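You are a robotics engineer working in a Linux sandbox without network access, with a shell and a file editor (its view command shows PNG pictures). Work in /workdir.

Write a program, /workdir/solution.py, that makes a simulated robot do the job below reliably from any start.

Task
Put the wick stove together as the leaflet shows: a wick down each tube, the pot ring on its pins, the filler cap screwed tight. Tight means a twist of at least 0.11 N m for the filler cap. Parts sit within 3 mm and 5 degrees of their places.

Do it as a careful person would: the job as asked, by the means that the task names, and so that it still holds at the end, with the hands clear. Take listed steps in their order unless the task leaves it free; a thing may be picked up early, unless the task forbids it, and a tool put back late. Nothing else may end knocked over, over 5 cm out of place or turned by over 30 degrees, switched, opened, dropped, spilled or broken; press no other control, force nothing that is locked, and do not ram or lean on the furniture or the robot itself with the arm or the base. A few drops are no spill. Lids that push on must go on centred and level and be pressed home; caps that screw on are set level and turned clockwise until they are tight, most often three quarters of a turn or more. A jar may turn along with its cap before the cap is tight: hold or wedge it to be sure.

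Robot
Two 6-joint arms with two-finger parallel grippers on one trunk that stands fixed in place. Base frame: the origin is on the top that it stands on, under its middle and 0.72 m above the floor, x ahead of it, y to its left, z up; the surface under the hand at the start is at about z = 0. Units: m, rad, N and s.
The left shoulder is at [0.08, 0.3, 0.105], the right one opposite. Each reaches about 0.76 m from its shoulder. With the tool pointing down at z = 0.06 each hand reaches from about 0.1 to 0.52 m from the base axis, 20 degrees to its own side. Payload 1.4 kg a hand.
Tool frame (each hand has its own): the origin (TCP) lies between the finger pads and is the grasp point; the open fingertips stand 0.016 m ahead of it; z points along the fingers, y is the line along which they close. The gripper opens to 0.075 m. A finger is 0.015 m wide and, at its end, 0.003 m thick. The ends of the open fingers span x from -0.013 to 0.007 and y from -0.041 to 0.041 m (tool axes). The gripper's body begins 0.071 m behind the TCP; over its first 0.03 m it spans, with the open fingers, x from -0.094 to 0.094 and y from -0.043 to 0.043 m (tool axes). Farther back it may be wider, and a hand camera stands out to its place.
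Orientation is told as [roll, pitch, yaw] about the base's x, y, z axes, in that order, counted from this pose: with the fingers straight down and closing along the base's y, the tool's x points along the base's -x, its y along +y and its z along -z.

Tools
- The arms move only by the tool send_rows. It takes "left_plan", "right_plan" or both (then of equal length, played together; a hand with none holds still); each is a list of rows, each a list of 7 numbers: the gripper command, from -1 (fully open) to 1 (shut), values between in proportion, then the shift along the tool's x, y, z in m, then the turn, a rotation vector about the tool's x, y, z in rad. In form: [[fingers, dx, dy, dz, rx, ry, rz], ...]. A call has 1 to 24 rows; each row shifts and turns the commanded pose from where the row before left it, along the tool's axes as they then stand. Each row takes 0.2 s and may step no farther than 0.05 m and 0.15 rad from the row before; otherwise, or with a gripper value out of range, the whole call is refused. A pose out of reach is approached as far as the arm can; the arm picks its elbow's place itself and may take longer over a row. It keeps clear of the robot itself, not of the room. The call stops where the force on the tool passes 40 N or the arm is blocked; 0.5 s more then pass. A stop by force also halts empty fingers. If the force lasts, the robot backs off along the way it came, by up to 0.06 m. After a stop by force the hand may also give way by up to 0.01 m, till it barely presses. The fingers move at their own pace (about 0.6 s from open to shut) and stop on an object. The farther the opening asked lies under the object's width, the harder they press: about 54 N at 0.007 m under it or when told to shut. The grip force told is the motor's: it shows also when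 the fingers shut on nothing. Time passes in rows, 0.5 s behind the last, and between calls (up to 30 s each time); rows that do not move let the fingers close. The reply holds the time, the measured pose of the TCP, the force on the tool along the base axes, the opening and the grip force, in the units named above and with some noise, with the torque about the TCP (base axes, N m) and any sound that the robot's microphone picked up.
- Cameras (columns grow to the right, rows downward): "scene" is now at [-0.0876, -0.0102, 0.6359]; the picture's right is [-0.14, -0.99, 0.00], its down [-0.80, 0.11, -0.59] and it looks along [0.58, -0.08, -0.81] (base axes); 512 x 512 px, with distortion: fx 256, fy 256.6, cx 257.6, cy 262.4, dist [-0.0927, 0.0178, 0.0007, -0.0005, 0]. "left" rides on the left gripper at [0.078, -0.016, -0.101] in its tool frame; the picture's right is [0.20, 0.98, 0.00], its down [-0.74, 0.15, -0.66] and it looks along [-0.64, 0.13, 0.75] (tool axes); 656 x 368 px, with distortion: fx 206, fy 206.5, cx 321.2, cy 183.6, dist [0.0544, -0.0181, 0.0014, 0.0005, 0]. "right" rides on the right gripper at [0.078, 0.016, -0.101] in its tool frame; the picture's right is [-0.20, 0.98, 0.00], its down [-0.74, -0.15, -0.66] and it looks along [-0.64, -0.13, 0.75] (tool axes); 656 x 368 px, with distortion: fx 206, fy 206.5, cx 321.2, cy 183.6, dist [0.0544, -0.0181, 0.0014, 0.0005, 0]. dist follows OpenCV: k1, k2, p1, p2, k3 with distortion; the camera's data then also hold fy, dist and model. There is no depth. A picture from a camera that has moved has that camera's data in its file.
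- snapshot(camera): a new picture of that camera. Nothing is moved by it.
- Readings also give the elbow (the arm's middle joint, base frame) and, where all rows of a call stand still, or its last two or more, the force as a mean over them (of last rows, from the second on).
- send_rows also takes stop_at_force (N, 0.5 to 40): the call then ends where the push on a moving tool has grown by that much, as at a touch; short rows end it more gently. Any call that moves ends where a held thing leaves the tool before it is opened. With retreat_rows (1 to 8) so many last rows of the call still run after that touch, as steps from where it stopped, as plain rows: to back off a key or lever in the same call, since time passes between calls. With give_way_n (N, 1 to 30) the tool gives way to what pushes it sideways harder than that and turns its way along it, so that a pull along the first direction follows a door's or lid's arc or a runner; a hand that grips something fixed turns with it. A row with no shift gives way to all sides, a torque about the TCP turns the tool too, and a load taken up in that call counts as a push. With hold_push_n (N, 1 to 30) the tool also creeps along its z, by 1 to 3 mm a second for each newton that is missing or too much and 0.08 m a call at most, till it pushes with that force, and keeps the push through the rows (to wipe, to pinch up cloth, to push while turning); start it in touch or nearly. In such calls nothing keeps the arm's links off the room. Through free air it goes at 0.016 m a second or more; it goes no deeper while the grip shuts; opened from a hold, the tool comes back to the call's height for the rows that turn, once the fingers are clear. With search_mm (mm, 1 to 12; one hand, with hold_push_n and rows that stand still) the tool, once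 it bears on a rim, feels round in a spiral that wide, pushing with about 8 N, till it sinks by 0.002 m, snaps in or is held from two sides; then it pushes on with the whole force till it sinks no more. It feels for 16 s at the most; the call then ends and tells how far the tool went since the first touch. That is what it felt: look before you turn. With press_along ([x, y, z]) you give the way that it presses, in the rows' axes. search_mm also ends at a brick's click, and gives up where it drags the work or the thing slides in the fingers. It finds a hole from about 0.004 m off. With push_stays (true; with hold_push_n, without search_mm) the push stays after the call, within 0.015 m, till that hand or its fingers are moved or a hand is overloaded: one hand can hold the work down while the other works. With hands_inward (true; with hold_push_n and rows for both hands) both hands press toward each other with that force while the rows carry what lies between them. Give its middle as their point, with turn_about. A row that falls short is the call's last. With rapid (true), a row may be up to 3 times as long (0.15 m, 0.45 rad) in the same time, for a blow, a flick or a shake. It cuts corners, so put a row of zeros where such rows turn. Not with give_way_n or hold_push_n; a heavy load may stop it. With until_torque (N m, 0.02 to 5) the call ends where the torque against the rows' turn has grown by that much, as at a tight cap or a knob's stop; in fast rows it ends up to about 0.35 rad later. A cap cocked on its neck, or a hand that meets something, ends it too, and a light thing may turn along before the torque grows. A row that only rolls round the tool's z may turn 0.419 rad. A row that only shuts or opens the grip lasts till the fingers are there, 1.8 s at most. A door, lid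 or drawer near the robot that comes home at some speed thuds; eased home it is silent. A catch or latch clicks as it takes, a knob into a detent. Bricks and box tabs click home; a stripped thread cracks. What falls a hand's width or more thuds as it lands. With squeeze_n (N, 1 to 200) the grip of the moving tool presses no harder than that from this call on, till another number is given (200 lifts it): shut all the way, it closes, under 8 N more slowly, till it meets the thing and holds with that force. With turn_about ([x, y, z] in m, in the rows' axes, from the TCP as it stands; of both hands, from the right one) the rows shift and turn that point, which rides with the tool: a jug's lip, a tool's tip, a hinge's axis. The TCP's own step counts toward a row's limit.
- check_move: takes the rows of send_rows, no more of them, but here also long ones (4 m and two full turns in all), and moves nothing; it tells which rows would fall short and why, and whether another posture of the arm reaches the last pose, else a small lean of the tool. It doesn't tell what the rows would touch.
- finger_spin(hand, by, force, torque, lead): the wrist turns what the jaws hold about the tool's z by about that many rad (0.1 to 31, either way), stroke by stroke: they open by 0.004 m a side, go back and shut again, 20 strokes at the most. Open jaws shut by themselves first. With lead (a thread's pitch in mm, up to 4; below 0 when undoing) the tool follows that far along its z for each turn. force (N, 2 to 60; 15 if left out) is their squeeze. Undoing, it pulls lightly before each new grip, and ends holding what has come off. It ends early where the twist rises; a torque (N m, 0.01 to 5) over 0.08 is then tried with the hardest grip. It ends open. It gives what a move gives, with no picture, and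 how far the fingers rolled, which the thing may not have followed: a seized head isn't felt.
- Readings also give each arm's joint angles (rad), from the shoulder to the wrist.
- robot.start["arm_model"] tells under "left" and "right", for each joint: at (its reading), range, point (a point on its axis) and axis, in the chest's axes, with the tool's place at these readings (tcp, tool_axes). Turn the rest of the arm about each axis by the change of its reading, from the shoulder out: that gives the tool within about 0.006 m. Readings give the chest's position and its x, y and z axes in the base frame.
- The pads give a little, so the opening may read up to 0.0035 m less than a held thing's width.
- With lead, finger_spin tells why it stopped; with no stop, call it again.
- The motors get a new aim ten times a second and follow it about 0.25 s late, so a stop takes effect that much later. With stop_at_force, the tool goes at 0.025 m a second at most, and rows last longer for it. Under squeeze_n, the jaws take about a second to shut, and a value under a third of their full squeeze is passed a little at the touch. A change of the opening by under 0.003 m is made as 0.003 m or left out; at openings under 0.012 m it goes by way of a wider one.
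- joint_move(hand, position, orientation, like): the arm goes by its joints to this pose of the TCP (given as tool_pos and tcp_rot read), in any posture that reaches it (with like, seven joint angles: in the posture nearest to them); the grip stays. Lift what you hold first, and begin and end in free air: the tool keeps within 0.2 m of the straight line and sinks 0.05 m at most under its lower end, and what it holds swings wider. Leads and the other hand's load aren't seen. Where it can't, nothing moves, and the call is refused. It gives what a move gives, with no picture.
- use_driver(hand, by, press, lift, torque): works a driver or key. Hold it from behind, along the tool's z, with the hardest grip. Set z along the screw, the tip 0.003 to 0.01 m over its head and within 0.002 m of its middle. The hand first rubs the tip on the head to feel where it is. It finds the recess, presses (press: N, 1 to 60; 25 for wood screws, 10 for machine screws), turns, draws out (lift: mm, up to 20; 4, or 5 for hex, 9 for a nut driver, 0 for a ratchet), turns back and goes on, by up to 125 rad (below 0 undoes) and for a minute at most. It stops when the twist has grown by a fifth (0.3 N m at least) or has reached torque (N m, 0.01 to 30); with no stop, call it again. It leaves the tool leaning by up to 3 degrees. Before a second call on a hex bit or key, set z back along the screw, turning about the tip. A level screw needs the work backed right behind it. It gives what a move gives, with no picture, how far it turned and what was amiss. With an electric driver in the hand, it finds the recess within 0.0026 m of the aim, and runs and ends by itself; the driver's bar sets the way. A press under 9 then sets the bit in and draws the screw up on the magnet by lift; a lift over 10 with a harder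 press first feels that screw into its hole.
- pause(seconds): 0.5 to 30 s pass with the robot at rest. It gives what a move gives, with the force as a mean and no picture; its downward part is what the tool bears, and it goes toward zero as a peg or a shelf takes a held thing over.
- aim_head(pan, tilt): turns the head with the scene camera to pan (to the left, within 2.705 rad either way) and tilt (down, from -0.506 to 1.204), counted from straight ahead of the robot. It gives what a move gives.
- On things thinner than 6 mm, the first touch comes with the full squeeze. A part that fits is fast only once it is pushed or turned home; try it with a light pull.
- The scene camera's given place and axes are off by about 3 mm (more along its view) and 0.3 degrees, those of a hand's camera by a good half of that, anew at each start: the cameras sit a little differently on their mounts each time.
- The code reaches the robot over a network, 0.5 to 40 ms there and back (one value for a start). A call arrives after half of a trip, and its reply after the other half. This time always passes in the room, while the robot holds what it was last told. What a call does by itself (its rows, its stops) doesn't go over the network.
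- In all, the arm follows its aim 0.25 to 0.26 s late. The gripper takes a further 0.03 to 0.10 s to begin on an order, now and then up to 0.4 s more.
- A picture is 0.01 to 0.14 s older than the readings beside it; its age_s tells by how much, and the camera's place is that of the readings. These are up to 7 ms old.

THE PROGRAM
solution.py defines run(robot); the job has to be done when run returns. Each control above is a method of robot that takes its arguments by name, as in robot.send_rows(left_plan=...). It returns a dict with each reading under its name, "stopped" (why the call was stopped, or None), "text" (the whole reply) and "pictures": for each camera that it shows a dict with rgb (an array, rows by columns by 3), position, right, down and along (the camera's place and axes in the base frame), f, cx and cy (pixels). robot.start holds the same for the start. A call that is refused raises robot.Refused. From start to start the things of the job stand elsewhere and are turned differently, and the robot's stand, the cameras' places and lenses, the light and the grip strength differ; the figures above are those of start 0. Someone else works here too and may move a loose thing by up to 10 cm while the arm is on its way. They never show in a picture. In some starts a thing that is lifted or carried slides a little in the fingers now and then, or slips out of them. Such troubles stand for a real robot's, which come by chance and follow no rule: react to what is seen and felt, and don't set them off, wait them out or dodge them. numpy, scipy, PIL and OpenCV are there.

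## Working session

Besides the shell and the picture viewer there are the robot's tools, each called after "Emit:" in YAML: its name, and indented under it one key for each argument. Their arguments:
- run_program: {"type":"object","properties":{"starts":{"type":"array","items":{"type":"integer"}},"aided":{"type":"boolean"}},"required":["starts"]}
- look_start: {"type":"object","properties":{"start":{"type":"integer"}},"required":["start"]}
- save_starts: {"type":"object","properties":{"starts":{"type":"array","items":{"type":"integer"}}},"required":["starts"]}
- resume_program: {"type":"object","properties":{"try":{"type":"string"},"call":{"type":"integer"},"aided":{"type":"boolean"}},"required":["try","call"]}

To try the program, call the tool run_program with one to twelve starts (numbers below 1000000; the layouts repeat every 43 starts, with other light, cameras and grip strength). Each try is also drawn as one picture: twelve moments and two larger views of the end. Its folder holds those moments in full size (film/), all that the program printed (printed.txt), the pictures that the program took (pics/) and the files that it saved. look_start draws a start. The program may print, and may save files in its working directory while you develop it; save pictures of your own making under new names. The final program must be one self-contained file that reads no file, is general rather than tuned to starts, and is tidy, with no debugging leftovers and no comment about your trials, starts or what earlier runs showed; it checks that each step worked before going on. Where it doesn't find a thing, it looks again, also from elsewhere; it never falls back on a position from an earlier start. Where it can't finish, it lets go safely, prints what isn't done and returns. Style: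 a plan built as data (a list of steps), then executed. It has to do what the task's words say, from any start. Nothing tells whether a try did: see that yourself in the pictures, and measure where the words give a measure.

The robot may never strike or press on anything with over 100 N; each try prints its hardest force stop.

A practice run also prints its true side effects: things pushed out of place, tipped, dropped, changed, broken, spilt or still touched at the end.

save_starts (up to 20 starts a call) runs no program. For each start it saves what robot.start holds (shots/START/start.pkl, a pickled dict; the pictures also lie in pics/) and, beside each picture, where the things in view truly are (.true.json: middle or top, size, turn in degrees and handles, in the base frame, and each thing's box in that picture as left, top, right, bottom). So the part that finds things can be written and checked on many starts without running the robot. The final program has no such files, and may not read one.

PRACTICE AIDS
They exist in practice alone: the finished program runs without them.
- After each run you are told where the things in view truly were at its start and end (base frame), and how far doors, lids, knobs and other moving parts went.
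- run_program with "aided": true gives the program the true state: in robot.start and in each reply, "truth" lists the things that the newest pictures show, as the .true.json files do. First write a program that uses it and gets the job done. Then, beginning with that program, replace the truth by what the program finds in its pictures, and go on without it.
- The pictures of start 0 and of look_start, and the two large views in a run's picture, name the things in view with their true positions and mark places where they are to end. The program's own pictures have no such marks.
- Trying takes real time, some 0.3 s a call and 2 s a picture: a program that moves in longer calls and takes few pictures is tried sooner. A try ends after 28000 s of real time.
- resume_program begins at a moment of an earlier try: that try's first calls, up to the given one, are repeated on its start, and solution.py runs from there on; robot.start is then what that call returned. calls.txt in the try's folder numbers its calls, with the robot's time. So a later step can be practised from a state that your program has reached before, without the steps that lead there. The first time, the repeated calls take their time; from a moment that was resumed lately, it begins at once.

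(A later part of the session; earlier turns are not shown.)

```bash
cd /workdir; cat src/i_planning.py src/j_finding.py
```

```text
# ======================================================================================
# Planning: free ways for the arms, places to look from, and holds on the parts.
# ======================================================================================

TRAVEL_MARGIN, LOADED_MARGIN, LIMB_MARGIN, PARTNER_MARGIN = 0.014, 0.022, 0.008, 0.022
OVER_LOOSE_PARTS, LEAST_REACH = 0.115, 0.05
NO_BALLS = np.zeros((0, 4))


def ball_clearance(balls, others):
    squares = (balls[:, :3] ** 2).sum(axis=1)[:, None] + (others[:, :3] ** 2).sum(axis=1) - 2 * balls[:, :3] @ others[:, :3].T
    return (np.sqrt(np.maximum(squares, 0)) - balls[:, 3:] - others[:, 3]).min(initial=1.0)


class Room:
    """What one arm has to keep clear of. Unless told otherwise, that includes the other arm as it stands."""

    def __init__(self, bench, arm, but=(), balls=None, extra=()):
        fixed = [(bench.board.frame(), SURROUNDINGS), (np.eye(4), ROBOT_STAND[:1]), *extra]
        self.arm, self.solids = arm, bench.solids([arm.load, *but], fixed)
        self.balls = arm.partner.balls() if balls is None else balls
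        self.floor = OVER_LOOSE_PARTS if bench.searching else -1.0

    def clearances(self, joints, opening=None, load=None):
        """From the things, from those that aren't found yet, from the shoulders and upper arm, and from the other arm."""
        arm, tool = self.arm, self.arm.tool_at(joints)
        hand = carry_balls(tool, hand_balls(arm.side, opening or arm.opening))
        if load:
            hand = np.r_[hand, np.insert(carry(tool @ load.pose, load.shape.hull), 3, 0.001, axis=1)]
        upper, fore = arm.limb_balls(joints)
        balls = np.r_[hand, upper[3:], fore]
        margins = balls[:, 3] + LIMB_MARGIN * (np.arange(len(balls)) >= len(hand))
        reach = length((carry(tool, -TCP_FROM_WRIST) - arm_foot(arm.side))[:2])
        return np.array([(self.solids.distance(balls[:, :3]) - margins).min(),
                         (hand[:, 2] - hand[:, 3]).min() - self.floor,
                         min(ball_clearance(hand, np.r_[upper, SHOULDER_BALLS]), reach - LEAST_REACH),
                         ball_clearance(balls, self.balls) - PARTNER_MARGIN])

    def clearance(self, joints, opening=None, load=None):
        return self.clearances(joints, opening, load).min()


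class Route:
    """Ways in joint space that keep a margin. Where an end has less, the margin grows with the distance from it."""

    def __init__(self, room, goal, growth):
        self.room, self.arm, self.goal, self.growth = room, room.arm, goal, growth
        self.ends = [(self.arm.tool_at(joints), room.clearances(joints, load=self.arm.load) - 0.002)
                     for joints in (self.arm.joints, goal)]

    def spare(self, joints):
        tool, margins = self.arm.tool_at(joints), LOADED_MARGIN if self.arm.load else TRAVEL_MARGIN
        for end, clearances in self.ends:
            away = length(end[:3, 3] - tool[:3, 3]) + 0.05 * length(end[:3, :3] - tool[:3, :3])
            margins = np.minimum(margins, clearances + self.growth * max(away - 0.05, 0))
        return (self.room.clearances(joints, load=self.arm.load) - margins).min()

    def is_free(self, start, end):
        speed = np.abs(end - start) @ [0.55, 0.55, 0.5, 0.3, 0.25, 0.2] + 1e-9
        share = 0.0
        while True:
            spare = self.spare(start + min(share, 1) * (end - start))
            if spare < 0 or share >= 1:
                return spare >= 0
            share += (spare + 0.009) / speed

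    def corners(self):
        """Two random trees grow till they meet, and the way through them is cut short. None if they don't meet."""
        start, goal = self.arm.joints, self.goal
        if self.is_free(start, goal):
            return [goal]
        trees = [[[start]], [[goal]]]
        for turn in range(900):
            grown, met = trees[turn % 2], trees[1 - turn % 2]
            aim = start + RANDOM.random() * (goal - start) + RANDOM.normal(size=6) * RANDOM.uniform(0.1, 0.7)
            branch = min(grown, key=lambda way: length(way[-1] - aim))
            tip = branch[-1] + (aim - branch[-1]) * min(1, RANDOM.uniform(0.15, 0.8) / length(aim - branch[-1]))
            if self.arm.room(tip) < 0.03 or not self.is_free(tip, branch[-1]):
                continue
            grown.append(branch + [tip])
            other = min(met, key=lambda way: length(way[-1] - tip))
            if self.is_free(tip, other[-1]):
                way = grown[-1] + other[::-1]
                return self.cut_short(way[::-1] if turn % 2 else way)
        return None

    def cut_short(self, way):
        for _ in range(2):
            way = [joints for pair in zip(way, way[1:]) for joints in np.linspace(*pair, 3, endpoint=False)] + way[-1:]
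            short, at = way[:1], 0
            while at < len(way) - 1:
                at = next((to for to in range(len(way) - 1, at + 1, -1) if self.is_free(way[at], way[to])), at + 1)
                short.append(way[at])
            way = short[::-1]
        return way[1:]


def lift_out(room):
    """Takes a hand that is in a tight place, or low among things not yet found, straight up as far as that helps."""
    arm, way = room.arm, []
    for height in np.arange(0, 0.15, 0.015):
        joints = arm.joints_for(shifted(arm.tool, height * UP), 0.0)
        if joints is None or (way and way[-1][0] < min(way[0][0], 0) - 0.006):
            break
        things, unfound, _, partner = np.minimum(room.clearances(joints, load=arm.load), 0.004)
        way.append((min(things, partner), unfound, -height))
    height = -max(way, default=(0, 0, 0))[2]
    if height:
        arm.glide(shifted(arm.tool, height * UP), 0.02)


def travel(bench, arm, joints, may_clear_way=True):
    """Takes an arm to a posture. If there is no way, the other arm is parked first."""
    if joints is None:
        raise Setback(f"the {arm.side} arm has no place to go to")
    if length(joints - arm.joints) < 0.005:
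        return
    room = Room(bench, arm)
    lift_out(room)
    for growth in (0.25, 0.05) if room.clearance(joints, load=arm.load) > -0.003 else ():
        corners = Route(room, joints, growth).corners()
        if corners:
            return arm.follow(corners)
    if not may_clear_way or arm.partner.load:
        raise Setback(f"the {arm.side} arm has no free way")
    park(bench, arm.partner, arm.balls(joints), False)
    travel(bench, arm, joints, False)


def park(bench, arm, coming=NO_BALLS, may_clear_way=True):
    """Takes an arm to rest ahead of its shoulder, or farther off if the other arm needs that room."""
    room = Room(bench, arm, balls=np.r_[arm.partner.balls(), coming])
    rests = [arm.joints_for(pose_of(tool_axes(yaw, lean), arm_foot(arm.side) + 0.29 * heading(yaw) + height * UP))
             for height, lean in ((0.115, 0.45), (0.25, 1.0)) for yaw in SIDES[arm.side] * np.array([0, 0.4, 0.8, 1.2])]
    travel(bench, arm, max(rests, key=lambda joints: -1 if joints is None else min(room.clearance(joints), 0.04)), may_clear_way)


def bearing_from(arm, point):
    dx, dy, _ = point - arm_foot(arm.side)
    return np.arctan2(dy, dx)


def in_view(camera, points):
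    """Which points lie well within a hand camera's picture."""
    x, y, z = carry(inverse(camera), points).T
    return (np.abs(x) < 1.25 * z) & (np.abs(y) < 0.8 * z)


def viewpoint(bench, room, points, near, unlike=(), but=(), stay=False):
    """A cost, and joints from which an arm's camera sees the points, not along the directions in unlike."""
    arm, solids, centre = room.arm, bench.solids(but), points.mean(axis=0)
    posts = Solids([(bench.stove.frame(), [tube(0, 0.014, 0.05, 0.195, at=place) for place in POST_PLACES])])
    points = points[:: max(1, len(points) // 24)]

    def cost_of(joints):
        if joints is None or room.clearance(joints) < 0.025:
            return np.inf
        tool = arm.tool_at(joints)
        camera = tool @ arm.camera.pose
        eye, ray = camera[:3, 3], unit(centre - camera[:3, 3])
        screens = np.r_[carry_balls(tool, hand_balls(arm.side, arm.opening)[:-6]), room.balls + [0, 0, 0, LIMB_MARGIN]]
        seen = in_view(camera, points) & ~balls_hide(screens, eye, points) & ~solids.hide(eye, points, 0.005)
        behind = eye + 2.5 * (points - eye)
        busy = balls_hide(room.balls, eye, behind) | (posts.entry(eye, behind) < 1)
        alike = max([0.3] + [unit(ray * [1, 1, 0]) @ unit(other * [1, 1, 0]) for other in unlike])
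        return (4 * (1 - seen.mean()) + busy.mean() + max(length(centre - eye) / near, 1) + 2 * alike + abs(ray[2] + 0.65)
                + 0.15 * length(joints - arm.joints))

    choices = [(cost_of(arm.joints) - 0.4, arm.joints)] if stay else []
    for _ in range(4000):
        axes = tool_axes(bearing_from(arm, centre) + RANDOM.uniform(-1.4, 1.4), RANDOM.uniform(-0.2, 1.3), RANDOM.uniform(-1.9, 1.9))
        ray = axes @ arm.camera.pose[:3, :3] @ unit([RANDOM.uniform(-0.8, 0.8), RANDOM.uniform(-0.55, -0.1), 1])
        eye = centre - near * RANDOM.uniform(1, 1.9) * ray
        joints = arm.joints_for(pose_of(axes, eye - axes @ arm.camera.pose[:3, 3]), 0.06)
        cost = cost_of(joints)
        if cost < np.inf:
            choices.append((cost, joints))
        if len(choices) == 80:
            break
    return min(choices, key=lambda choice: choice[0], default=(np.inf, None))


class Hold(namedtuple("Hold", "pose grip cost")):
    """A tool pose in a part's frame, with its grip."""

    @property
    def pinch(self):
        """The point in the tool's frame where the fingers hold the part."""
        return (self.grip.ahead - self.grip.dip / 2) * UP

    def above(self, tool, height):
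        """The tool drawn back upward, as nearly as the flats of the fingers allow; out of a lying tube, along the fingers."""
        in_lying_tube = self.grip.on_wall and abs(tool[2, :3] @ self.pose[2, :3]) < 0.8
        return shifted(tool, height * (-tool[:3, 2] if in_lying_tube else unit(UP - tool[:3, 1] * tool[2, 1])))


Stance = namedtuple("Stance", "cost tool")
NO_STANCE = Stance(np.inf, None)
NATURAL_LEAN = 22 * DEG


def holds_on(arm, part):
    """The holds in which the open hand can take a part. They cost more if its camera sees few edges, or sees it end-on."""
    for grip in part.kind.grips:
        balls = hand_balls(arm.side, grip.opening)
        for lean in grip.leans:
            axes = tool_axes(0, lean)
            pose = pose_of(rot_z(grip.spin)) @ pose_of(axes, grip.point - grip.ahead * axes[:, 2])
            if (part.shape.body.distance(carry(pose, balls[:, :3])) - balls[:, 3]).min() > 0.002:
                eye = (pose @ arm.camera.pose)[:3, 3]
                end_on = abs(unit(eye - grip.point)[2]) > np.cos(22 * DEG)
                blind = len(part.shape.edges(eye - 0.015 * UP).points) < 20
                yield Hold(pose, grip, grip.cost + 0.5 * abs(wrapped(lean - NATURAL_LEAN)) + 1.5 * (end_on or blind))


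def best_stance(room, frame, shape, hold, rise, lifted=0.0):
    """The best tool pose for a hold on a part at a frame, among those that the part's symmetry allows.

    The hand's camera should see the part on the way down, when it is still lifted that much."""
    best, arm = NO_STANCE, room.arm
    sights = carry(shifted(frame, lifted * UP), shape.hull[::1 + len(shape.hull) // 24])
    heights = np.linspace(0, rise, 2 + int(rise / 0.035))
    for spin in np.linspace(0, 2 * np.pi, shape.folds or 30, endpoint=False):
        tool = frame @ pose_of(rot_z(spin)) @ hold.pose
        if abs(tool[2, 1]) > 0.75:
            continue
        ways = [arm.joints_for(hold.above(tool, height), 0.05) for height in (0, rise)]
        if any(joints is None for joints in ways):
            continue
        cost = (0.06 / min(min(map(arm.room, ways)), 0.35) + 0.1 * abs(ways[0][5]) + 0.3 * abs(ways[0][4] - np.pi / 2)
                + 3 * max(length((tool[:3, 3] - arm_foot(arm.side))[:2]) - 0.42, 0) + arm.wariness(ways[0]))
        if cost < best.cost:
            cost += 1.5 * room.solids.hide(carry(hold.above(tool, 0.7 * rise), arm.camera.pose[:3, 3]), sights, 0.003).mean()
        for height in heights:
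            joints = arm.joints_for(hold.above(tool, height)) if cost < best.cost else None
            clearance = -1 if joints is None else room.clearance(joints, hold.grip.opening)
            cost += 0.012 / len(heights) / min(clearance, 0.025) if clearance > 0.0005 else np.inf
        if cost < best.cost:
            best = Stance(cost, tool)
    return best
# ======================================================================================
# Finding things: a shape is tried all over a picture, and its best places in other pictures.
# ======================================================================================

Candidate = namedtuple("Candidate", "evidence witnesses pose")
CELL, MOST_LOOKS, STREAKS = 0.06, 22, 0.2
STOVE_AREA, AREA_ROUND_BOARD = ((0.15, 0.57), (-0.3, 0.3)), ((-0.3, 0.36), (-0.5, 0.46))


def grid(xs, ys, step):
    """Points at z = 0, about a step apart, that fill a rectangle."""
    xs, ys = (low + spaced(high - low, step)[0] for low, high in (xs, ys))
    return np.array([(x, y, 0.0) for x in xs for y in ys])


def surface(bench):
    """Places on the tops of the table, the board and the stove: one for each level in each cell of a grid."""
    places = grid(*AREA_ROUND_BOARD, CELL / 3)
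    below, sky = carry(bench.board.frame(), places) - UP, bench.board.middle() + 100 * UP
    shares = bench.solids(bench.parts).entry(sky, below)
    tops, places = sky + shares[shares < 1, None] * (below[shares < 1] - sky), places[shares < 1]
    keys = np.c_[(places[:, :2] - np.array(AREA_ROUND_BOARD)[:, 0]) // CELL, np.round(tops[:, 2] / BOARD_TOP)]
    return np.array([tops[(keys == key).all(axis=1)].mean(axis=0) for key in np.unique(keys, axis=0)])


def resting(shape, axes, place):
    """The pose in which a shape has its middle over a place and its lowest point on it."""
    return pose_of(axes, place - axes @ shape.middle * [1, 1, 0] - (shape.hull @ axes[2]).min() * UP)


def guesses(look, shape, rests, cells):
    """Poses, best first, in which a shape resting on one of the cells would have the picture's edges."""
    found, view = [], look.view
    shifts = grid((-CELL / 2, CELL / 2), (-CELL / 2, CELL / 2), 0.004)
    for cell in cells[look.shows(cells + 0.025 * UP)]:
        for axes in rests:
            pose = resting(shape, axes, cell)
            trace = look.picture.trace(view, shape, pose)
            if trace.weights.sum() > 5:
                few = thinned(trace, 60)
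                moves = (shifts @ few.slopes[..., :3].reshape(-1, 3).T).reshape(len(shifts), -1, 2)
                scores = look.picture.agreement(few, moves, 2.5) * np.sqrt(trace.weights.sum())
                found.append((scores.max(), shifted(pose, shifts[scores.argmax()])))
    return [pose for _, pose in sorted(found, key=lambda guess: -guess[0])[:8]]


def matches_near(look, shape, poses, doubts):
    """The good fits of a shape that begin at the poses, best first."""
    matches = []
    for pose in poses:
        for share in (1, 0.4):
            leeway = lever(-pose[:3, :3] @ shape.middle) * doubts * share
            match = fit(look.picture, look.view, shape, pose, leeway @ leeway.T, look.hides)
            pose = match.pose if match else pose
        if is_fair(match):
            matches.append(match)
    return sorted(matches, key=lambda match: -match.evidence)


def cross_check(looks, shape, pose, doubts):
    """Refines a pose in one look after another, and sums up how well they bear it out.

    Any pale streak is a little like a loose wick, so that has to fit better than other things."""
    leeway = lever(-pose[:3, :3] @ shape.middle) * doubts
    spread, evidence, witnesses = leeway @ leeway.T, 0.0, 0
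    for look in looks:
        noise = lever(pose[:3, 3]) @ look.spread @ lever(pose[:3, 3]).T + 4 * SIGHTING_NOISE
        match = fit(look.picture, look.view, shape, pose, spread + noise, look.hides)
        if match is None:
            continue
        if shape is LOOSE_WICK:
            match = match._replace(score=match.score - STREAKS, evidence=match.evidence - STREAKS * match.extent)
        evidence += match.evidence
        if is_fair(match):
            pose = nudged(pose, spread @ match.pull)
            spread = spread - spread @ np.linalg.solve(np.eye(6) + match.firmness @ (spread + noise), match.firmness) @ spread
            witnesses += look.close and is_clear(match)
    return Candidate(evidence, witnesses, pose)


def best_candidate(bench, part, looks, cells, seats):
    """Where the looks best show a part: in one of its seats, where it last was, or resting on something."""
    shape, solids, leads = part.shape, bench.solids([part]), []
    found = [cross_check(looks[::-1], shape, pose, doubt(2, 3)) for pose in [part.frame()] * part.known + seats]
    borne_out = [candidate for candidate in found[part.known:] if candidate.witnesses >= (1 if len(looks) < 3 else 2)]
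    if borne_out:
        return max(borne_out, key=lambda candidate: candidate.evidence)
    shape = LOOSE_WICK if shape is WICK else shape
    for look in looks:
        if part not in look.leads:
            look.leads[part] = matches_near(look, shape, guesses(look, shape, part.kind.rests, cells), doubt(5, 8, 6))[:3]
        leads += [(match, look) for match in look.leads[part]]
    for match, first in sorted(leads, key=lambda lead: -lead[0].evidence)[:9]:
        others = sorted(looks, key=lambda look: (look is not first, length(look.view[:3, 3] - match.pose[:3, 3])))
        candidate = cross_check(others, shape, match.pose, doubt(6, 7))
        if abs(solids.distance(carry(candidate.pose, shape.hull)).min()) < 0.006:
            found.append(candidate._replace(evidence=0.9 * candidate.evidence))
    return max(found, key=lambda candidate: candidate.evidence, default=None)


def end_for_end(part, pose):
    return turned(pose, np.pi * pose[:3, 0], carry(pose, part.shape.middle))


def right_way_round(bench, part, pose, looks):
    """A pose or its end-for-end twin, whichever the looks and what was known before speak for.

    A plain tube looks alike from both ends. Lying, its foot is taken to point back to where it stood."""
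    middle, last = carry(pose, part.shape.middle), part.known * part.frame()[:3, 2]
    ways = pose, end_for_end(part, pose)
    if part.shape not in PLAIN_TUBES:
        return max(ways, key=lambda way: cross_check(looks, part.shape, way, doubt(1.5, 2)).evidence + 0.5 * way[:3, 2] @ last)
    last = last if part.known else unit((middle - bench.board.middle()) / BOARD_HALF[[0, 1, 0]] ** 2)
    return max(ways, key=lambda way: way[:3, 2] @ (UP + 0.5 * last))


def look_at(bench, points, sought, unlike=(), arms=None, near=0.2):
    """Has the hand that can do it best look at the points. Gives the look and its direction."""
    arm, (_, joints) = min(((arm, viewpoint(bench, Room(bench, arm), points, near, unlike, sought)) for arm in arms or bench.arms),
                           key=lambda choice: choice[1][0])
    travel(bench, arm, joints)
    look = Look(bench, arm.camera, bench.look(arm.camera), sought)
    return look, unit(points.mean(axis=0) - look.view[:3, 3])


def least_seen(cells, looks, aims, places):
    """The cells round the one that most needs a look, the more so near the places; None if none does."""
    need = 0.3 ** sum(look.shows(cells + 0.02 * UP) for look in looks if look.close) * np.ones(len(cells))
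    for place, _ in aims:
        need *= np.where(np.linalg.norm(cells - place, axis=1) < 0.11, 0.3, 1)
    need *= (need > 0.1) * (0.2 + sum(np.exp(-np.linalg.norm(cells - place, axis=1) / 0.1) for place in places))
    together = np.linalg.norm(cells[:, None] - cells, axis=2) < 0.11
    chosen = together[(together @ need).argmax()] & (need > 0)
    return cells[chosen] + 0.02 * UP if chosen.any() else None


def search(bench, parts, looks, seats):
    cells, aims = surface(bench), []
    for _ in range(MOST_LOOKS):
        points = None
        for part in list(parts):
            best = best_candidate(bench, part, looks, cells, seats)
            if best is None:
                continue
            hull = carry(best.pose, part.shape.hull)
            studied = sum(length(place - hull.mean(axis=0)) < 0.04 for place, _ in aims) >= 3
            if (best.witnesses >= 2 and best.evidence > 8) or (studied and best.evidence > 40):
                part.put(bench.board, right_way_round(bench, part, best.pose, looks), doubt(1.5, 2))
                part.known = True
                parts.remove(part)
            elif points is None and not studied and (best.evidence > 4 or best.witnesses or (part.known and not looks)):
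                points = hull
        if not parts:
            return
        if points is None and all(look.close for look in looks):
            looks.append(Look(bench, bench.head, bench.look(bench.head), parts))
            continue
        if points is None:
            points = least_seen(cells, looks, aims, [part.middle() for part in parts if part.known])
        if points is None:
            return
        centre = points.mean(axis=0)
        look, ray = look_at(bench, points, parts, [ray for place, ray in aims if length(place - centre) < 0.06])
        looks.append(look)
        aims.append((centre, ray))


def find(bench, parts, looks=(), seats=()):
    """Looks about, with the hands kept high, till each part has shown clearly in two of their pictures."""
    missing, bench.searching = list(parts), True
    try:
        search(bench, missing, list(looks), list(seats))
    finally:
        bench.searching = False
    for part in missing:
        part.known = False


def find_stove(bench):
    """Finds the stove in a picture of the scene, and at first also the board that it stands on."""
    stove, board = bench.stove, bench.board
    look = Look(bench, bench.head, bench.shoot(bench.head), [stove, *bench.parts])
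    poses = guesses(look, STOVE, tipped(0, 18), grid(*STOVE_AREA, CELL) + BOARD_TOP * UP)
    matches = matches_near(look, STOVE, poses, doubt(5, 0, 1, 8))
    if not matches or not is_clear(matches[0]):
        raise Setback("the stove isn't to be seen")
    pose = pose_of(rot_z(yaw_of(matches[0].pose)), [*matches[0].pose[:2, 3], BOARD_TOP])
    stove.put(None, pose, doubt(8, 0.02, 0.3, 3))
    if not board.known:
        board.put(None, pose @ pose_of(None, -STOVE_ON_BOARD), doubt(10, 0.02, 0.3, 3))
    stove.known = board.known = True
    for thing in (stove, board):
        bench.sight(look.picture, bench.head, thing)


def hole_of(bench, wick):
    return bench.board.frame() @ pose_of(None, WICK_HOLES[bench.parts.index(wick)])


def survey(bench):
    """Finds everything. On the way each hand sees the stove from several sides, which shows how its readings are off."""
    if not bench.stove.known:
        for arm in bench.arms:
            arm.glide(turned(shifted(arm.tool, 0.06 * UP), [0, -0.25, 0]), pace=0.025)
        find_stove(bench)
    points = carry(bench.stove.frame(), BURNER)
    looks = []
    for arm in bench.arms:
        rays = []
        for near in (0.3, 0.26, 0.23, 0.21):
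            look, ray = look_at(bench, points, [], rays, [arm], near)
            looks.append(look)
            rays.append(ray)
        park(bench, arm)
    for wick in bench.parts[:len(WICK_HOLES)]:
        wick.put(bench.board, hole_of(bench, wick), doubt(0.6, 1, 0.3, 0))
        wick.known = True
    looks = looks[2:4] + looks[6:] + [Look(bench, bench.head, bench.look(bench.head), [])]
    find(bench, [part for part in bench.parts if not part.known], looks)
```

```bash
cd /workdir; cat src/k_skills.py src/l_plan.py
```

```text
# ======================================================================================
# Choosing how a part is moved: straight to its seat, or by way of a free place on the board.
# ======================================================================================

Move = namedtuple("Move", "cost arm hold taking setting")
NO_MOVE = Move(np.inf, None, None, None, None)
SWEEP_STEP, SHORTEST_STROKE, LONGEST_STROKE = 6 * DEG, 23 * DEG, 91 * DEG


def seat_of(bench, step, height=0.0):
    return bench.stove.frame() @ pose_of(None, step.seat + height * UP)


def rise_over(shape, frame, tool):
    return max(0.048, carry(frame, shape.hull)[:, 2].max() - tool[2, 3] + 0.04)


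def can_turn_at(room, tool, hold, heights=(0,)):
    return all(joints is not None and room.clearance(joints, hold.grip.opening) > 0.005
               for joints in (room.arm.joints_for(hold.above(tool, height), 0.1) for height in heights))


def widest_sweep(room, frame, hold):
    """The tool pose at which the longest free clockwise stroke about a frame's axis begins, and its angle."""
    best, run = (None, 0.0), 0
    tools = [frame @ pose_of(rot_z(spin)) @ hold.pose for spin in np.arange(0, 2 * np.pi, SWEEP_STEP)]
    free = [can_turn_at(room, tool, hold, (0, -0.004, 0.05)) for tool in tools]
    for tool, is_free in zip(tools * 2, free * 2):
        run = run + 1 if is_free else 0
        if best[1] < (run - 1) * SWEEP_STEP <= LONGEST_STROKE:
            best = tool, (run - 1) * SWEEP_STEP
    return best


def setting_stance(room, bench, part, step, hold):
    seat = seat_of(bench, step, step.release)
    if not step.twist:
        return best_stance(room, seat, part.shape, hold, step.rise - step.release, step.entry)
    tool, sweep = widest_sweep(room, seat, hold)
    if sweep < SHORTEST_STROKE:
        return NO_STANCE
    return Stance(LONGEST_STROKE / sweep + room.arm.wariness(room.arm.joints_for(tool)), tool)


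def taking_stance(room, frame, shape, hold):
    return best_stance(room, frame, shape, hold, rise_over(shape, frame, frame @ hold.pose))


def seatings(bench, part, step):
    """The arms and holds, best first, with which a part can be put on its seat."""
    moves = []
    for arm in bench.arms:
        room = Room(bench, arm, [part], NO_BALLS)
        for hold in holds_on(arm, part):
            setting = setting_stance(room, bench, part, step, hold)
            if setting.cost < np.inf:
                moves.append(Move(hold.cost + setting.cost, arm, hold, None, setting.tool))
    return sorted(moves, key=lambda move: move.cost)


def best_move(bench, part, frame, moves):
    """The best of the seatings that can also take the part at a frame."""
    best, rooms = NO_MOVE, {arm: Room(bench, arm, [part], NO_BALLS) for arm in bench.arms}
    for move in moves:
        if move.cost + 0.6 < best.cost:
            taking = taking_stance(rooms[move.arm], frame, part.shape, move.hold)
            if move.cost + taking.cost < best.cost:
                best = move._replace(cost=move.cost + taking.cost, taking=taking.tool)
    return best


def places_aside(bench, part):
    """Free places on the board: a cost, the frame in which a part is let go there, and that in which it comes to rest."""
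    others = bench.solids([part, bench.board], [(bench.board.frame(), BOARD.solids[1:-1])])
    spots = carry(bench.board.frame(), grid(*[(part.shape.size - half, half - part.shape.size) for half in BOARD_HALF], 0.035))
    spots = spots[others.distance(spots + 0.01 * UP) > part.shape.size + 0.015]
    return [(cost, resting(part.shape, loosed, spot), resting(part.shape, settled, spot))
            for cost, loosed, settled, count in part.kind.asides for spot in RANDOM.permutation(spots)[:count]]


def best_detour(bench, part, takings, moves):
    """The move, by one of the takings, to a free place from which the part is best brought on to its seat."""
    best, rooms = NO_MOVE, {arm: Room(bench, arm, [part], NO_BALLS) for arm in bench.arms}
    for cost, loosed, settled in places_aside(bench, part):
        stances = [(move, best_stance(rooms[move.arm], shifted(loosed, 0.001 * UP), part.shape, move.hold, 0.05))
                   for move in takings if cost + move.cost + 2 < best.cost]
        move, stance = min(stances, key=lambda pair: pair[0].cost + pair[1].cost, default=(NO_MOVE, NO_STANCE))
        cost += move.cost + stance.cost
        if cost + 1.5 < best.cost:
            cost += min(best_move(bench, part, settled, moves).cost, 20)
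            if cost < best.cost:
                best = move._replace(cost=cost, setting=stance.tool)
    return best


def takings_of(bench, part):
    """The best few ways in which either hand can take a part where it is."""
    moves = []
    for arm in bench.arms:
        room = Room(bench, arm, [part], NO_BALLS)
        for hold in holds_on(arm, part):
            taking = taking_stance(room, part.frame(), part.shape, hold)
            if taking.cost < np.inf:
                moves.append(Move(hold.grip.cost + taking.cost, arm, hold, taking.tool, None))
    return sorted(moves, key=lambda move: move.cost)[:20]


# ======================================================================================
# Skills: taking a part, seating it, screwing it on.
# ======================================================================================

GUIDING_DEPTH, MOST_BLUR, MOST_TURNING, HARDEST_GRIP = 0.018, 0.0016, 8 * np.pi, 200


def post_watch(bench, part, step, move, unlike=()):
    """Takes the other hand clear of a move, to where it sees the part come down on its seat from across the first one's view."""
    arm, seat, hull = move.arm, seat_of(bench, step), part.shape.hull
    tools = [move.hold.above(move.setting, height) for height in np.linspace(0, step.rise - step.release, 3)]
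    tools += [move.hold.above(move.taking, height) for height in (0, 0.05) if move.taking is not None]
    balls = np.vstack([arm.balls()] + [arm.balls(joints) for joints in map(arm.joints_for, tools) if joints is not None])
    column = tube(0, np.linalg.norm(hull[:, :2], axis=1).max() + 0.005, 0, step.rise + hull[:, 2].max())
    points = carry(shifted(seat, (step.entry + 0.008) * UP), hull[hull[:, 2] < 0.02])
    own_view = points.mean(axis=0) - (move.setting @ arm.camera.pose)[:3, 3]
    _, joints = viewpoint(bench, Room(bench, arm.partner, (), balls, [(seat, [column])]), points, 0.16 + part.shape.size / 2,
                          [own_view, -own_view, *unlike], [part], stay=not unlike)
    travel(bench, arm.partner, joints)


def grip(bench, arm, part, grasp, squeeze):
    """Shuts the fingers on a part, with the tool at a pose in the part's frame."""
    arm.settle(part.frame() @ grasp, 0.001)
    if arm.hold.grip.dip:
        arm.glide(shifted(arm.tool, arm.hold.grip.dip * arm.tool[:3, 2]), 0.004)
    arm.shut(squeeze)
    if not arm.grips():
        let_go(bench, arm)
        raise Setback(f"the fingers missed the {part.name}")


def centre_between_pads(bench, arm, part, grasp):
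    """Learns that the gripped faces of a part lie flat between the fingers."""
    pinch = arm.hold.pinch
    held = part.pose @ grasp
    slopes = np.zeros((6, len(bench.belief.spread)))
    slopes[:, part.slot] = lever(pinch - part.pose[:3, 3])
    step = np.r_[pinch - carry(held, pinch), -rot_vector(held[:3, :3])]
    bench.belief.insist(slopes, step, np.array([1, 0.0002, 1, 1 * DEG, 1, 1 * DEG]))


def reach_for(bench, arm, part, hold, tool):
    """Brings the open fingers down round a part, looking on the way. Gives the tool pose in the part's frame.

    A part that was missed here before, and yet was found here again, is just hard to see from the hand."""
    rise, grasp = rise_over(part.shape, part.frame(), tool), inverse(part.frame()) @ tool
    arm.hold = hold
    arm.open(hold.grip.opening)
    travel(bench, arm, arm.joints_for(hold.above(tool, rise)))
    for height in (0.6 * rise, 0.0):
        if bench.sees(arm.camera, part) is False and length(part.middle() - part.missed_at) > 0.006:
            part.missed_at = part.middle()
            raise Setback(f"the {part.name} isn't where it was")
        if length(gap(tool, part.frame() @ grasp)[:3]) > 0.008:
            raise Setback(f"the {part.name} has moved")
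        arm.glide(hold.above(part.frame() @ grasp, height))
    return grasp


def take(bench, part, move):
    arm, rise = move.arm, rise_over(part.shape, part.frame(), move.taking)
    grasp = reach_for(bench, arm, part, move.hold, move.taking)
    grip(bench, arm, part, grasp, part.kind.squeeze)
    arm.load, arm.failed_holds = part, 0
    part.ride(arm)
    part.loosen(doubt(1, 1))
    centre_between_pads(bench, arm, part, grasp)
    lifted = arm.hold.above(arm.tool, rise)
    arm.glide(lifted)
    arm.sag = np.clip(lifted[2, 3] - arm.tool[2, 3], 0, 0.025)
    part.loosen(0.15 * SLID_IN_HAND)
    bench.sees(arm.camera, part)


def release(bench, arm):
    if arm.load:
        arm.load.ride(bench.stove)
    arm.load, arm.sag = None, 0.0
    arm.open(arm.hold.grip.opening)


def let_go(bench, arm):
    release(bench, arm)
    arm.glide(arm.hold.above(arm.tool, 0.045))


def tool_for(part, frame, like):
    """The tool pose that puts a held part at a frame, spun about its axis to be most like a given one."""
    axes = frame[:3, :3].T @ like[:3, :3] @ part.pose[:3, :3]
    spin = np.arctan2(axes[1, 0] - axes[0, 1], axes[0, 0] + axes[1, 1])
    if part.shape.folds:
        spin -= wrapped(spin, 2 * np.pi / part.shape.folds)
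    return frame @ pose_of(rot_z(spin)) @ inverse(part.pose)


def hold_now(arm):
    return arm.hold._replace(pose=inverse(arm.load.pose))


def lay_down(bench, arm, setting):
    """Puts what a hand holds on the board, with the tool at about a pose."""
    part = arm.load
    frame = setting @ inverse(arm.hold.pose)
    park(bench, arm.partner)
    travel(bench, arm, arm.joints_for(arm.hold.above(tool_for(part, frame, setting), 0.05)))
    for height in (0.012, -0.002):
        bench.sees(arm.camera, part)
        arm.glide(arm.hold.above(tool_for(part, frame, setting), height), 0.006)
    let_go(bench, arm)
    part.put(bench.board, part.frame(), doubt(3, 4))


def put_aside(bench, arm, moves=()):
    """Puts down what a hand holds, where one of the moves can take it again. Tells whether there was a place for it."""
    arm.hold = hold_now(arm)
    move = best_detour(bench, arm.load, [Move(0, arm, arm.hold, None, None)], moves)
    if move.arm:
        lay_down(bench, arm, move.setting)
    return bool(move.arm)


def off_seat(bench, part, step):
    """How far the part is from its seat: sideways, upward, and in tilt."""
    pose = inverse(seat_of(bench, step)) @ part.frame()
    return length(pose[:2, 3]), pose[2, 3], tilt_of(pose)


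def blur_of(bench, part):
    """How uncertain it is where over the stove a part's origin lies."""
    origin = part.frame()[:3, 3]
    return np.sqrt(np.linalg.eigvalsh(bench.belief.spread_of(part.sway(origin) - bench.stove.sway(origin))[:2, :2])[-1])


def watch(bench, part, step, move):
    """Looks at a held part with both hands. The free one goes on to other places till the part's pose is certain."""
    arm, rays = move.arm, []
    part.loosen(doubt(0.1, 0.2))
    seen = arm.grips() and bench.either_sees(part)
    while arm.grips() and len(rays) < 3 and not (seen and blur_of(bench, part) < MOST_BLUR):
        rays.append(part.middle() - arm.partner.camera.frame()[:3, 3])
        post_watch(bench, part, step, move, rays)
        seen = bench.either_sees(part) or seen
    if not seen:
        raise Setback(f"the {part.name} isn't to be seen in the hand")


def set_down(bench, part, step, move):
    """Lowers a held part into its seat, lining it up by both hands' cameras."""
    arm, move = move.arm, move._replace(taking=None)

    def tool_at_height(height):
        return tool_for(part, seat_of(bench, step, height), move.setting)

    def line_up():
        for _ in range(4):
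            watch(bench, part, step, move)
            if off_seat(bench, part, step)[0] < 0.001:
                return
            arm.settle(tool_at_height(step.entry + 0.004), 0.0006, part.pose[:3, 3])

    def goes_in():
        for height in ([step.entry - 0.012] if step.entry > GUIDING_DEPTH else []) + [step.release]:
            arm.glide(tool_at_height(height or -0.002), 0.005)
            if 0.001 < off_seat(bench, part, step)[1] - height < 0.007:
                arm.glide(tool_at_height(height or -0.002), 0.005)
            if off_seat(bench, part, step)[1] > height + step.play:
                return off_seat(bench, part, step)[1] < step.entry - GUIDING_DEPTH
        return True

    travel(bench, arm, arm.joints_for(tool_at_height(step.rise)))
    post_watch(bench, part, step, move)
    part.loosen(0.1 * SLID_IN_HAND)
    heights = [height for height in (step.entry + 0.06, step.entry + 0.025) if height < step.rise - 0.015]
    for height in heights + [step.entry + 0.009, step.entry + 0.004]:
        watch(bench, part, step, move)
        arm.glide(tool_at_height(height), 0.008)
    for _ in range(3):
        line_up()
        free = arm.aim
        if goes_in():
            return
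        arm.send([shifted(free, 0.003 * UP)] * 3)
        part.loosen(SLID_IN_HAND)
    raise Setback(f"the {part.name} doesn't go into its seat")


def tighten(arm, neck, room_to_turn, unloaded, twist):
    """Turns on in small steps. Tells if the hand has felt so much more than the twist that friction can't explain it."""
    felt = [0.0]
    while len(felt) * 2.5 * DEG < room_to_turn and felt[-1] < 3 * twist:
        arm.must(arm.orbit(neck, -2.5 * DEG, 1.3 * DEG))
        felt.append(arm.twist - unloaded)
    print(f"twist on the cap: {max(felt):.2f} N m")
    return felt[-1] >= 3 * twist


def stroke(bench, arm, step, sweep):
    """Turns the gripped cap clockwise with a light push. Tells how far it went, and whether a twist ended it."""
    begin = arm.tool
    arm.glide(shifted(arm.tool, -0.003 * UP))
    stopped = arm.orbit(seat_of(bench, step)[:3, 3], -sweep, 4.5 * DEG, until_torque=1.4 * step.twist)
    return -gap(begin, arm.tool)[5], bool(stopped)


def free_sweep(bench, arm, cap, step):
    """How far the hand can turn clockwise about the neck from where it is."""
    room, neck, sweep = Room(bench, arm, [cap]), seat_of(bench, step)[:3, 3], SHORTEST_STROKE
    while sweep + SWEEP_STEP < LONGEST_STROKE and can_turn_at(room, turned(arm.tool, -(sweep + SWEEP_STEP) * UP, neck), arm.hold):
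        sweep += SWEEP_STEP
    return sweep


def start_thread(bench, arm, cap, step):
    sweep = free_sweep(bench, arm, cap, step)
    done, stopped = stroke(bench, arm, step, sweep)
    if stopped and done < sweep / 2:
        arm.orbit(seat_of(bench, step)[:3, 3], done + 0.1, 4.5 * DEG)
        raise Setback("the cap is cocked on its thread")


def sight_on_thread(bench, arm, cap, step):
    height = np.clip(off_seat(bench, cap, step)[1], 0, step.release)
    cap.put(bench.stove, seat_of(bench, step, height), doubt(0.5, 1, 1, 0))
    if bench.sees(arm.camera, cap) is False:
        raise Setback("the cap isn't on its neck")


def screw_tight(bench, cap, step):
    """Turns a cap that stands on its thread clockwise, stroke by stroke, till it is tight.

    A stop late in a stroke might be the hand meeting something, so only an early one counts."""
    move = min(seatings(bench, cap, step), key=lambda move: move.cost, default=NO_MOVE)
    if move.arm is None:
        raise Setback("no hand can turn the cap")
    arm, grasp = move.arm, inverse(seat_of(bench, step, step.release)) @ move.setting
    park(bench, arm.partner)
    sight_on_thread(bench, arm, cap, step)
    reach_for(bench, arm, cap, move.hold, cap.frame() @ grasp)
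    sweep = free_sweep(bench, arm, cap, step)
    for _ in range(int(MOST_TURNING / sweep)):
        unloaded, neck = arm.twist, seat_of(bench, step)[:3, 3]
        grip(bench, arm, cap, grasp, HARDEST_GRIP)
        begin = arm.tool
        done, stopped = stroke(bench, arm, step, sweep)
        if stopped and done < sweep / 2 and tighten(arm, neck, sweep - done, unloaded, step.twist):
            return let_go(bench, arm)
        release(bench, arm)
        arm.must(arm.orbit(neck, -gap(begin, arm.tool)[5], 6 * DEG))
        sight_on_thread(bench, arm, cap, step)
    raise Setback("the cap doesn't get tight")
# ======================================================================================
# The plan, in the leaflet's order.
# ======================================================================================

# The seat is where the part's origin belongs in the stove's frame. Then come three heights over it:
# where the way straight down begins, where the part meets the stove, and where it is let go or,
# if it takes a twist (N m), where its thread begins. If it stays over that by more than the play, it is stuck.
Step = namedtuple("Step", "name seat rise entry release twist play", defaults=(0.0, 0.0, 0.003))
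PLAN = [Step("wick", place + 0.05 * UP, 0.068, 0.041, 0.008) for place in TUBE_PLACES] + [
    Step("inner sleeve", PLATE_TOP * UP, 0.032, 0.0075),
    Step("flame spreader", (PLATE_TOP + 0.0695) * UP, 0.03, 0.0055),
    Step("wind shield", PLATE_TOP * UP, 0.115, 0.006),
    Step("outer sleeve", PLATE_TOP * UP, 0.11, 0.006),
    Step("pot ring", PIN_SHOULDER * UP, 0.04, 0.0125),
    Step("filler cap", NECK_PLACE + 0.058 * UP, 0.036, 0.0095, 0.006, twist=0.11, play=0.0015),
]
```

```bash
cd /workdir; cat src/m_run.py; cat dev/vt.py; cat /tmp/x/v1.py
```

```text
# ======================================================================================
# Carrying out the plan.
# ======================================================================================

ATTEMPTS, PLACE_TOLERANCE, TILT_TOLERANCE, SCREWED_DOWN = 7, 0.003, 5 * DEG, 0.002


def is_seated(bench, part, step, highest=PLACE_TOLERANCE):
    side, up, tilt = off_seat(bench, part, step)
    return side < PLACE_TOLERANCE + 0.001 and -PLACE_TOLERANCE < up < highest and tilt < TILT_TOLERANCE


def locate(bench, part, step):
    find(bench, [part], seats=[seat_of(bench, step)] + ([hole_of(bench, part)] if part.shape is WICK else []))
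    if not part.known:
        raise Setback(f"the {part.name} isn't to be found")


def fetch(bench, part, step):
    """Takes a part in a hold that suits its seat; if there is none, it is first laid down another way."""
    moves = seatings(bench, part, step)
    for _ in range(3):
        move = best_move(bench, part, part.frame(), moves)
        if move.cost < 8:
            break
        detour = best_detour(bench, part, takings_of(bench, part), moves)
        if detour.cost >= move.cost:
            break
        park(bench, detour.arm.partner)
        take(bench, part, detour)
        lay_down(bench, detour.arm, detour.setting)
        locate(bench, part, step)
    else:
        move = best_move(bench, part, part.frame(), moves)
    if move.arm is None:
        if part.shape in PLAIN_TUBES:
            part.put(part.parent, end_for_end(part, part.frame()), doubt(1.5, 2))
        raise Setback(f"no hand can take the {part.name}")
    post_watch(bench, part, step, move)
    take(bench, part, move)
    return move


def go_on_holding(bench, part, step):
    """The move for a part that is still in the hand after a setback.

    If its hold no longer suits, or has failed twice, the part is put down and there is no move."""
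    arm = part.parent
    if part.shape is CAP:
        looks = [Look(bench, hand.camera, bench.look(hand.camera), [part]) for hand in bench.arms]
        part.put(arm, right_way_round(bench, part, part.frame(), looks), doubt(1, 1))
    part.loosen(2 * SLID_IN_HAND)
    bench.sees(arm.camera, part)
    arm.hold, arm.failed_holds = hold_now(arm), arm.failed_holds + 1
    setting = setting_stance(Room(bench, arm, [part], NO_BALLS), bench, part, step, arm.hold)
    if (setting.tool is None or arm.failed_holds >= 2) and put_aside(bench, arm, seatings(bench, part, step)):
        return None
    if setting.tool is None:
        raise Setback(f"the {part.name} has slid in the fingers")
    move = Move(setting.cost, arm, arm.hold, None, setting.tool)
    post_watch(bench, part, step, move)
    return move


def confirm(bench, part, step):
    """Looks whether a part that was let go sits in its place, and if in doubt looks from elsewhere."""
    bench.stove.loosen(doubt(0.7, 0, 0, 0.4))
    part.put(bench.stove, seat_of(bench, step), doubt(1, 1.5, 2, 0.5))
    highest = SCREWED_DOWN if step.twist else PLACE_TOLERANCE
    if not (bench.either_sees(part) and is_seated(bench, part, step, highest)):
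        locate(bench, part, step)
        if not is_seated(bench, part, step, highest):
            raise Setback(f"the {part.name} doesn't sit in its place")


def fit_part(bench, part, step):
    """One attempt at a step, from whatever state the part is in."""
    move = go_on_holding(bench, part, step) if part.held() else None
    untouched = part.shape is WICK and not move and not any(arm.mishaps for arm in bench.arms)
    if not move and not untouched:
        locate(bench, part, step)
    if not move and not is_seated(bench, part, step, PLACE_TOLERANCE + step.release * bool(step.twist)):
        move = fetch(bench, part, step)
    if move:
        set_down(bench, part, step, move)
        if step.twist:
            park(bench, move.arm.partner)
            start_thread(bench, move.arm, part, step)
        let_go(bench, move.arm)
    if step.twist:
        screw_tight(bench, part, step)
    confirm(bench, part, step)
    part.ride(bench.stove)
    part.fitted = True


def review(bench):
    """After a fall: finds the fallen part, and takes back the steps whose parts it has knocked out of their places.

    The wicks lie too deep to be knocked out, and a spreader that sits well vouches for the sleeve under it."""
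    fitted = [(part, step) for part, step in zip(bench.parts, PLAN) if part.fitted and part.shape is not WICK]
    if not fitted:
        return
    find(bench, [bench.fallen])
    for arm in bench.arms:
        look_at(bench, carry(bench.stove.frame(), BURNER), [], arms=[arm], near=0.23)
    for part, step in fitted[::-1]:
        if part.shape is INNER_SLEEVE and any(other.shape is SPREADER and other.fitted for other in bench.parts):
            continue
        if bench.either_sees(part) is False or not is_seated(bench, part, step):
            find(bench, [part], seats=[seat_of(bench, step)])
            part.fitted = not part.known or is_seated(bench, part, step)
            if part.fitted:
                part.put(bench.stove, seat_of(bench, step), doubt(1, 1))
                part.known = True


def recover(bench):
    """Opens a hand that holds nothing, and looks what a setback has changed about the stove."""
    for arm in bench.arms:
        if arm.fingers == SHUT and not (arm.load and arm.grips()):
            bench.fallen = arm.load
            release(bench, arm)
    if bench.stove.known and bench.sight(bench.shoot(bench.head), bench.head, bench.stove, PUSHED) is False:
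        find_stove(bench)
    if bench.fallen:
        review(bench)
        bench.fallen = None


def persist(bench, attempt):
    """Makes attempts till one succeeds. Whatever has gone wrong, the next one begins with a fresh look."""
    for arm in bench.arms:
        arm.mishaps.clear()
    for count in range(ATTEMPTS):
        try:
            if count:
                recover(bench)
            attempt(bench)
            return True
        except Exception as setback:
            print(f"setback: {setback}")
            for arm in bench.arms:
                arm.mishaps.append(arm.joints)
    return False


def to_do(bench):
    return [(part, step) for part, step in zip(bench.parts, PLAN) if not part.fitted]


def do_next_step(bench):
    fit_part(bench, *to_do(bench)[0])


def clear_hands(bench):
    for arm in bench.arms:
        if arm.load and not put_aside(bench, arm):
            raise Setback(f"there is no place to put the {arm.load.name} down")
    for arm in sorted(bench.arms, key=lambda arm: -arm.tool[2, 3]):
        park(bench, arm)


def run(robot):
    bench = Bench(robot)
    if persist(bench, survey):
        for _ in range(2 * len(PLAN)):
            if not to_do(bench) or not persist(bench, do_next_step):
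                break
    if bench.stove.known:
        persist(bench, clear_hands)
    left = [step.name for _, step in to_do(bench)]
    print("not done: " + ", ".join(left) if left else "the stove is put together")
"""vt.py name variants-file runs... : compares shapes on logged sightings"""
from ov import *
from collections import defaultdict
name=sys.argv[1]; exec(open(sys.argv[2]).read()); S=defaultdict(lambda:defaultdict(list)); rng=np.random.default_rng(1)
for r in sys.argv[3:]:
  for run in sorted(glob.glob(f'/workdir/runs/{r}*')):
    L=pickle.load(open(run+'/log.pkl','rb')); k=0
    for i,l in enumerate(L):
        if l['name']!=name or l['who']=='scene' or not l['truth']: continue
        k+=1
        if k%int(os.environ.get('EVERY',1)): continue
        n=[x['n'] for x in L[:i] if x['who']==l['who'] and x['name']=='board'][-1]
        sh=shape_of(name); f=l['frame']; m=carry(f,sh.middle); fr=dict(l['all'])
        os_=[o for o in l['truth'] if name==o['name']]; tank=[o for o in l['truth'] if o['name']=='stove tank']
        if not os_ or not tank: continue
        o=os_[0]; true=o['centre']+carry(fr['stove'],[0,-0.021,0.096])-tank[0]['centre']
        if length(m-true)>0.004 or abs(tilt_of(f)/DEG-o['tilt'])>2.5: continue
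        b=l['balls']; d=sh.body.distance(carry(inverse(f),b[:,:3]))-b[:,3]; j=d.argmin(); held=d[j]<0.001
        own=('left' if j<len(b)//2 else 'right')==l['who']
        cat='own' if held and own else 'other' if held else 'seated' if length((m-fr['stove'][:3,3])[:2])<0.135 and m[2]>0.07 else 'loose'
        eye=l['cam'][:3,3]; b=b[np.linalg.norm(b[:,:3]-eye,axis=1)>b[:,3]+0.015]+[0,0,0,0.0015]
        So=Solids([(g,shape_of(x).solids) for x,g in l['all'] if x!=name]); H=lambda P:So.hide(eye,P,0.0015)|balls_hide(b,eye,P)
        pic=Picture(load_pic(run,n)); lee=lever(-f[:3,:3]@sh.middle); small=lee*doubt(1,1); big=lee*doubt(3.5,3)
        s1=nudged(f,small@rng.normal(size=6)*0.5); s2=nudged(f,big@rng.normal(size=6)); a=rng.uniform(0,6.28); s3=shifted(f,0.008*unit(rng.normal(size=3)))
        for v,shape in V.items():
            m1=fit(pic,l['cam'],shape,s1,small@small.T,H)
            if m1 is None or m1.extent<12: S[cat,v]['none'].append(1); continue
            m2=fit(pic,l['cam'],shape,s2,big@big.T,H); m3=fit(pic,l['cam'],shape,s3,small@small.T*0.5,H)
            ray=unit(true-eye); perp=lambda e:length(e-ray*(e@ray))
            R=S[cat,v]; R['score'].append(m1.score); R['fair'].append(is_fair(m1)); R['clear'].append(is_clear(m1)); R['err'].append(perp(carry(m1.pose,sh.middle)-true)*1000)
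            if m2: e=carry(m2.pose,sh.middle)-true; R['jump'].append(perp(e)>0.0028); R['depth'].append(e@ray*1000); R['tilt'].append(length(swing(m2.pose[:3,2],f[:3,2]))/DEG)
            if m3 and perp(carry(s3,sh.middle)-true)>0.005: R['wrong'].append(m3.score); R['wfair'].append(is_fair(m3))
for key in sorted(S): print(f"{key[0]:7}{key[1]:10}",len(S[key]['score']),' '.join(f"{k} {np.mean(v):.2f}" for k,v in sorted(S[key].items()) if k!='none' and v),'none',len(S[key]['none']))
H_=0.0754
V={'0 now':Shape([tube(0.0267,0.0293,0,H_,STEEL,PALE)]),
   '1 innerface':Shape([tube(0.0267,0.0293,0,H_,STEEL,(NONE,PALE))]),
   '2 r286':Shape([tube(0.0267,0.0286,0,H_,STEEL,(NONE,PALE))]),
   '3 rims':Shape([tube(0.0267,0.0285,0.003,H_-0.003,STEEL,ends=NEITHER),tube(0.0267,0.0293,0,0.003,STEEL,(NONE,PALE),BOTTOM),tube(0.0267,0.0293,H_-0.003,H_,STEEL,(NONE,PALE),TOP)]),
}
```

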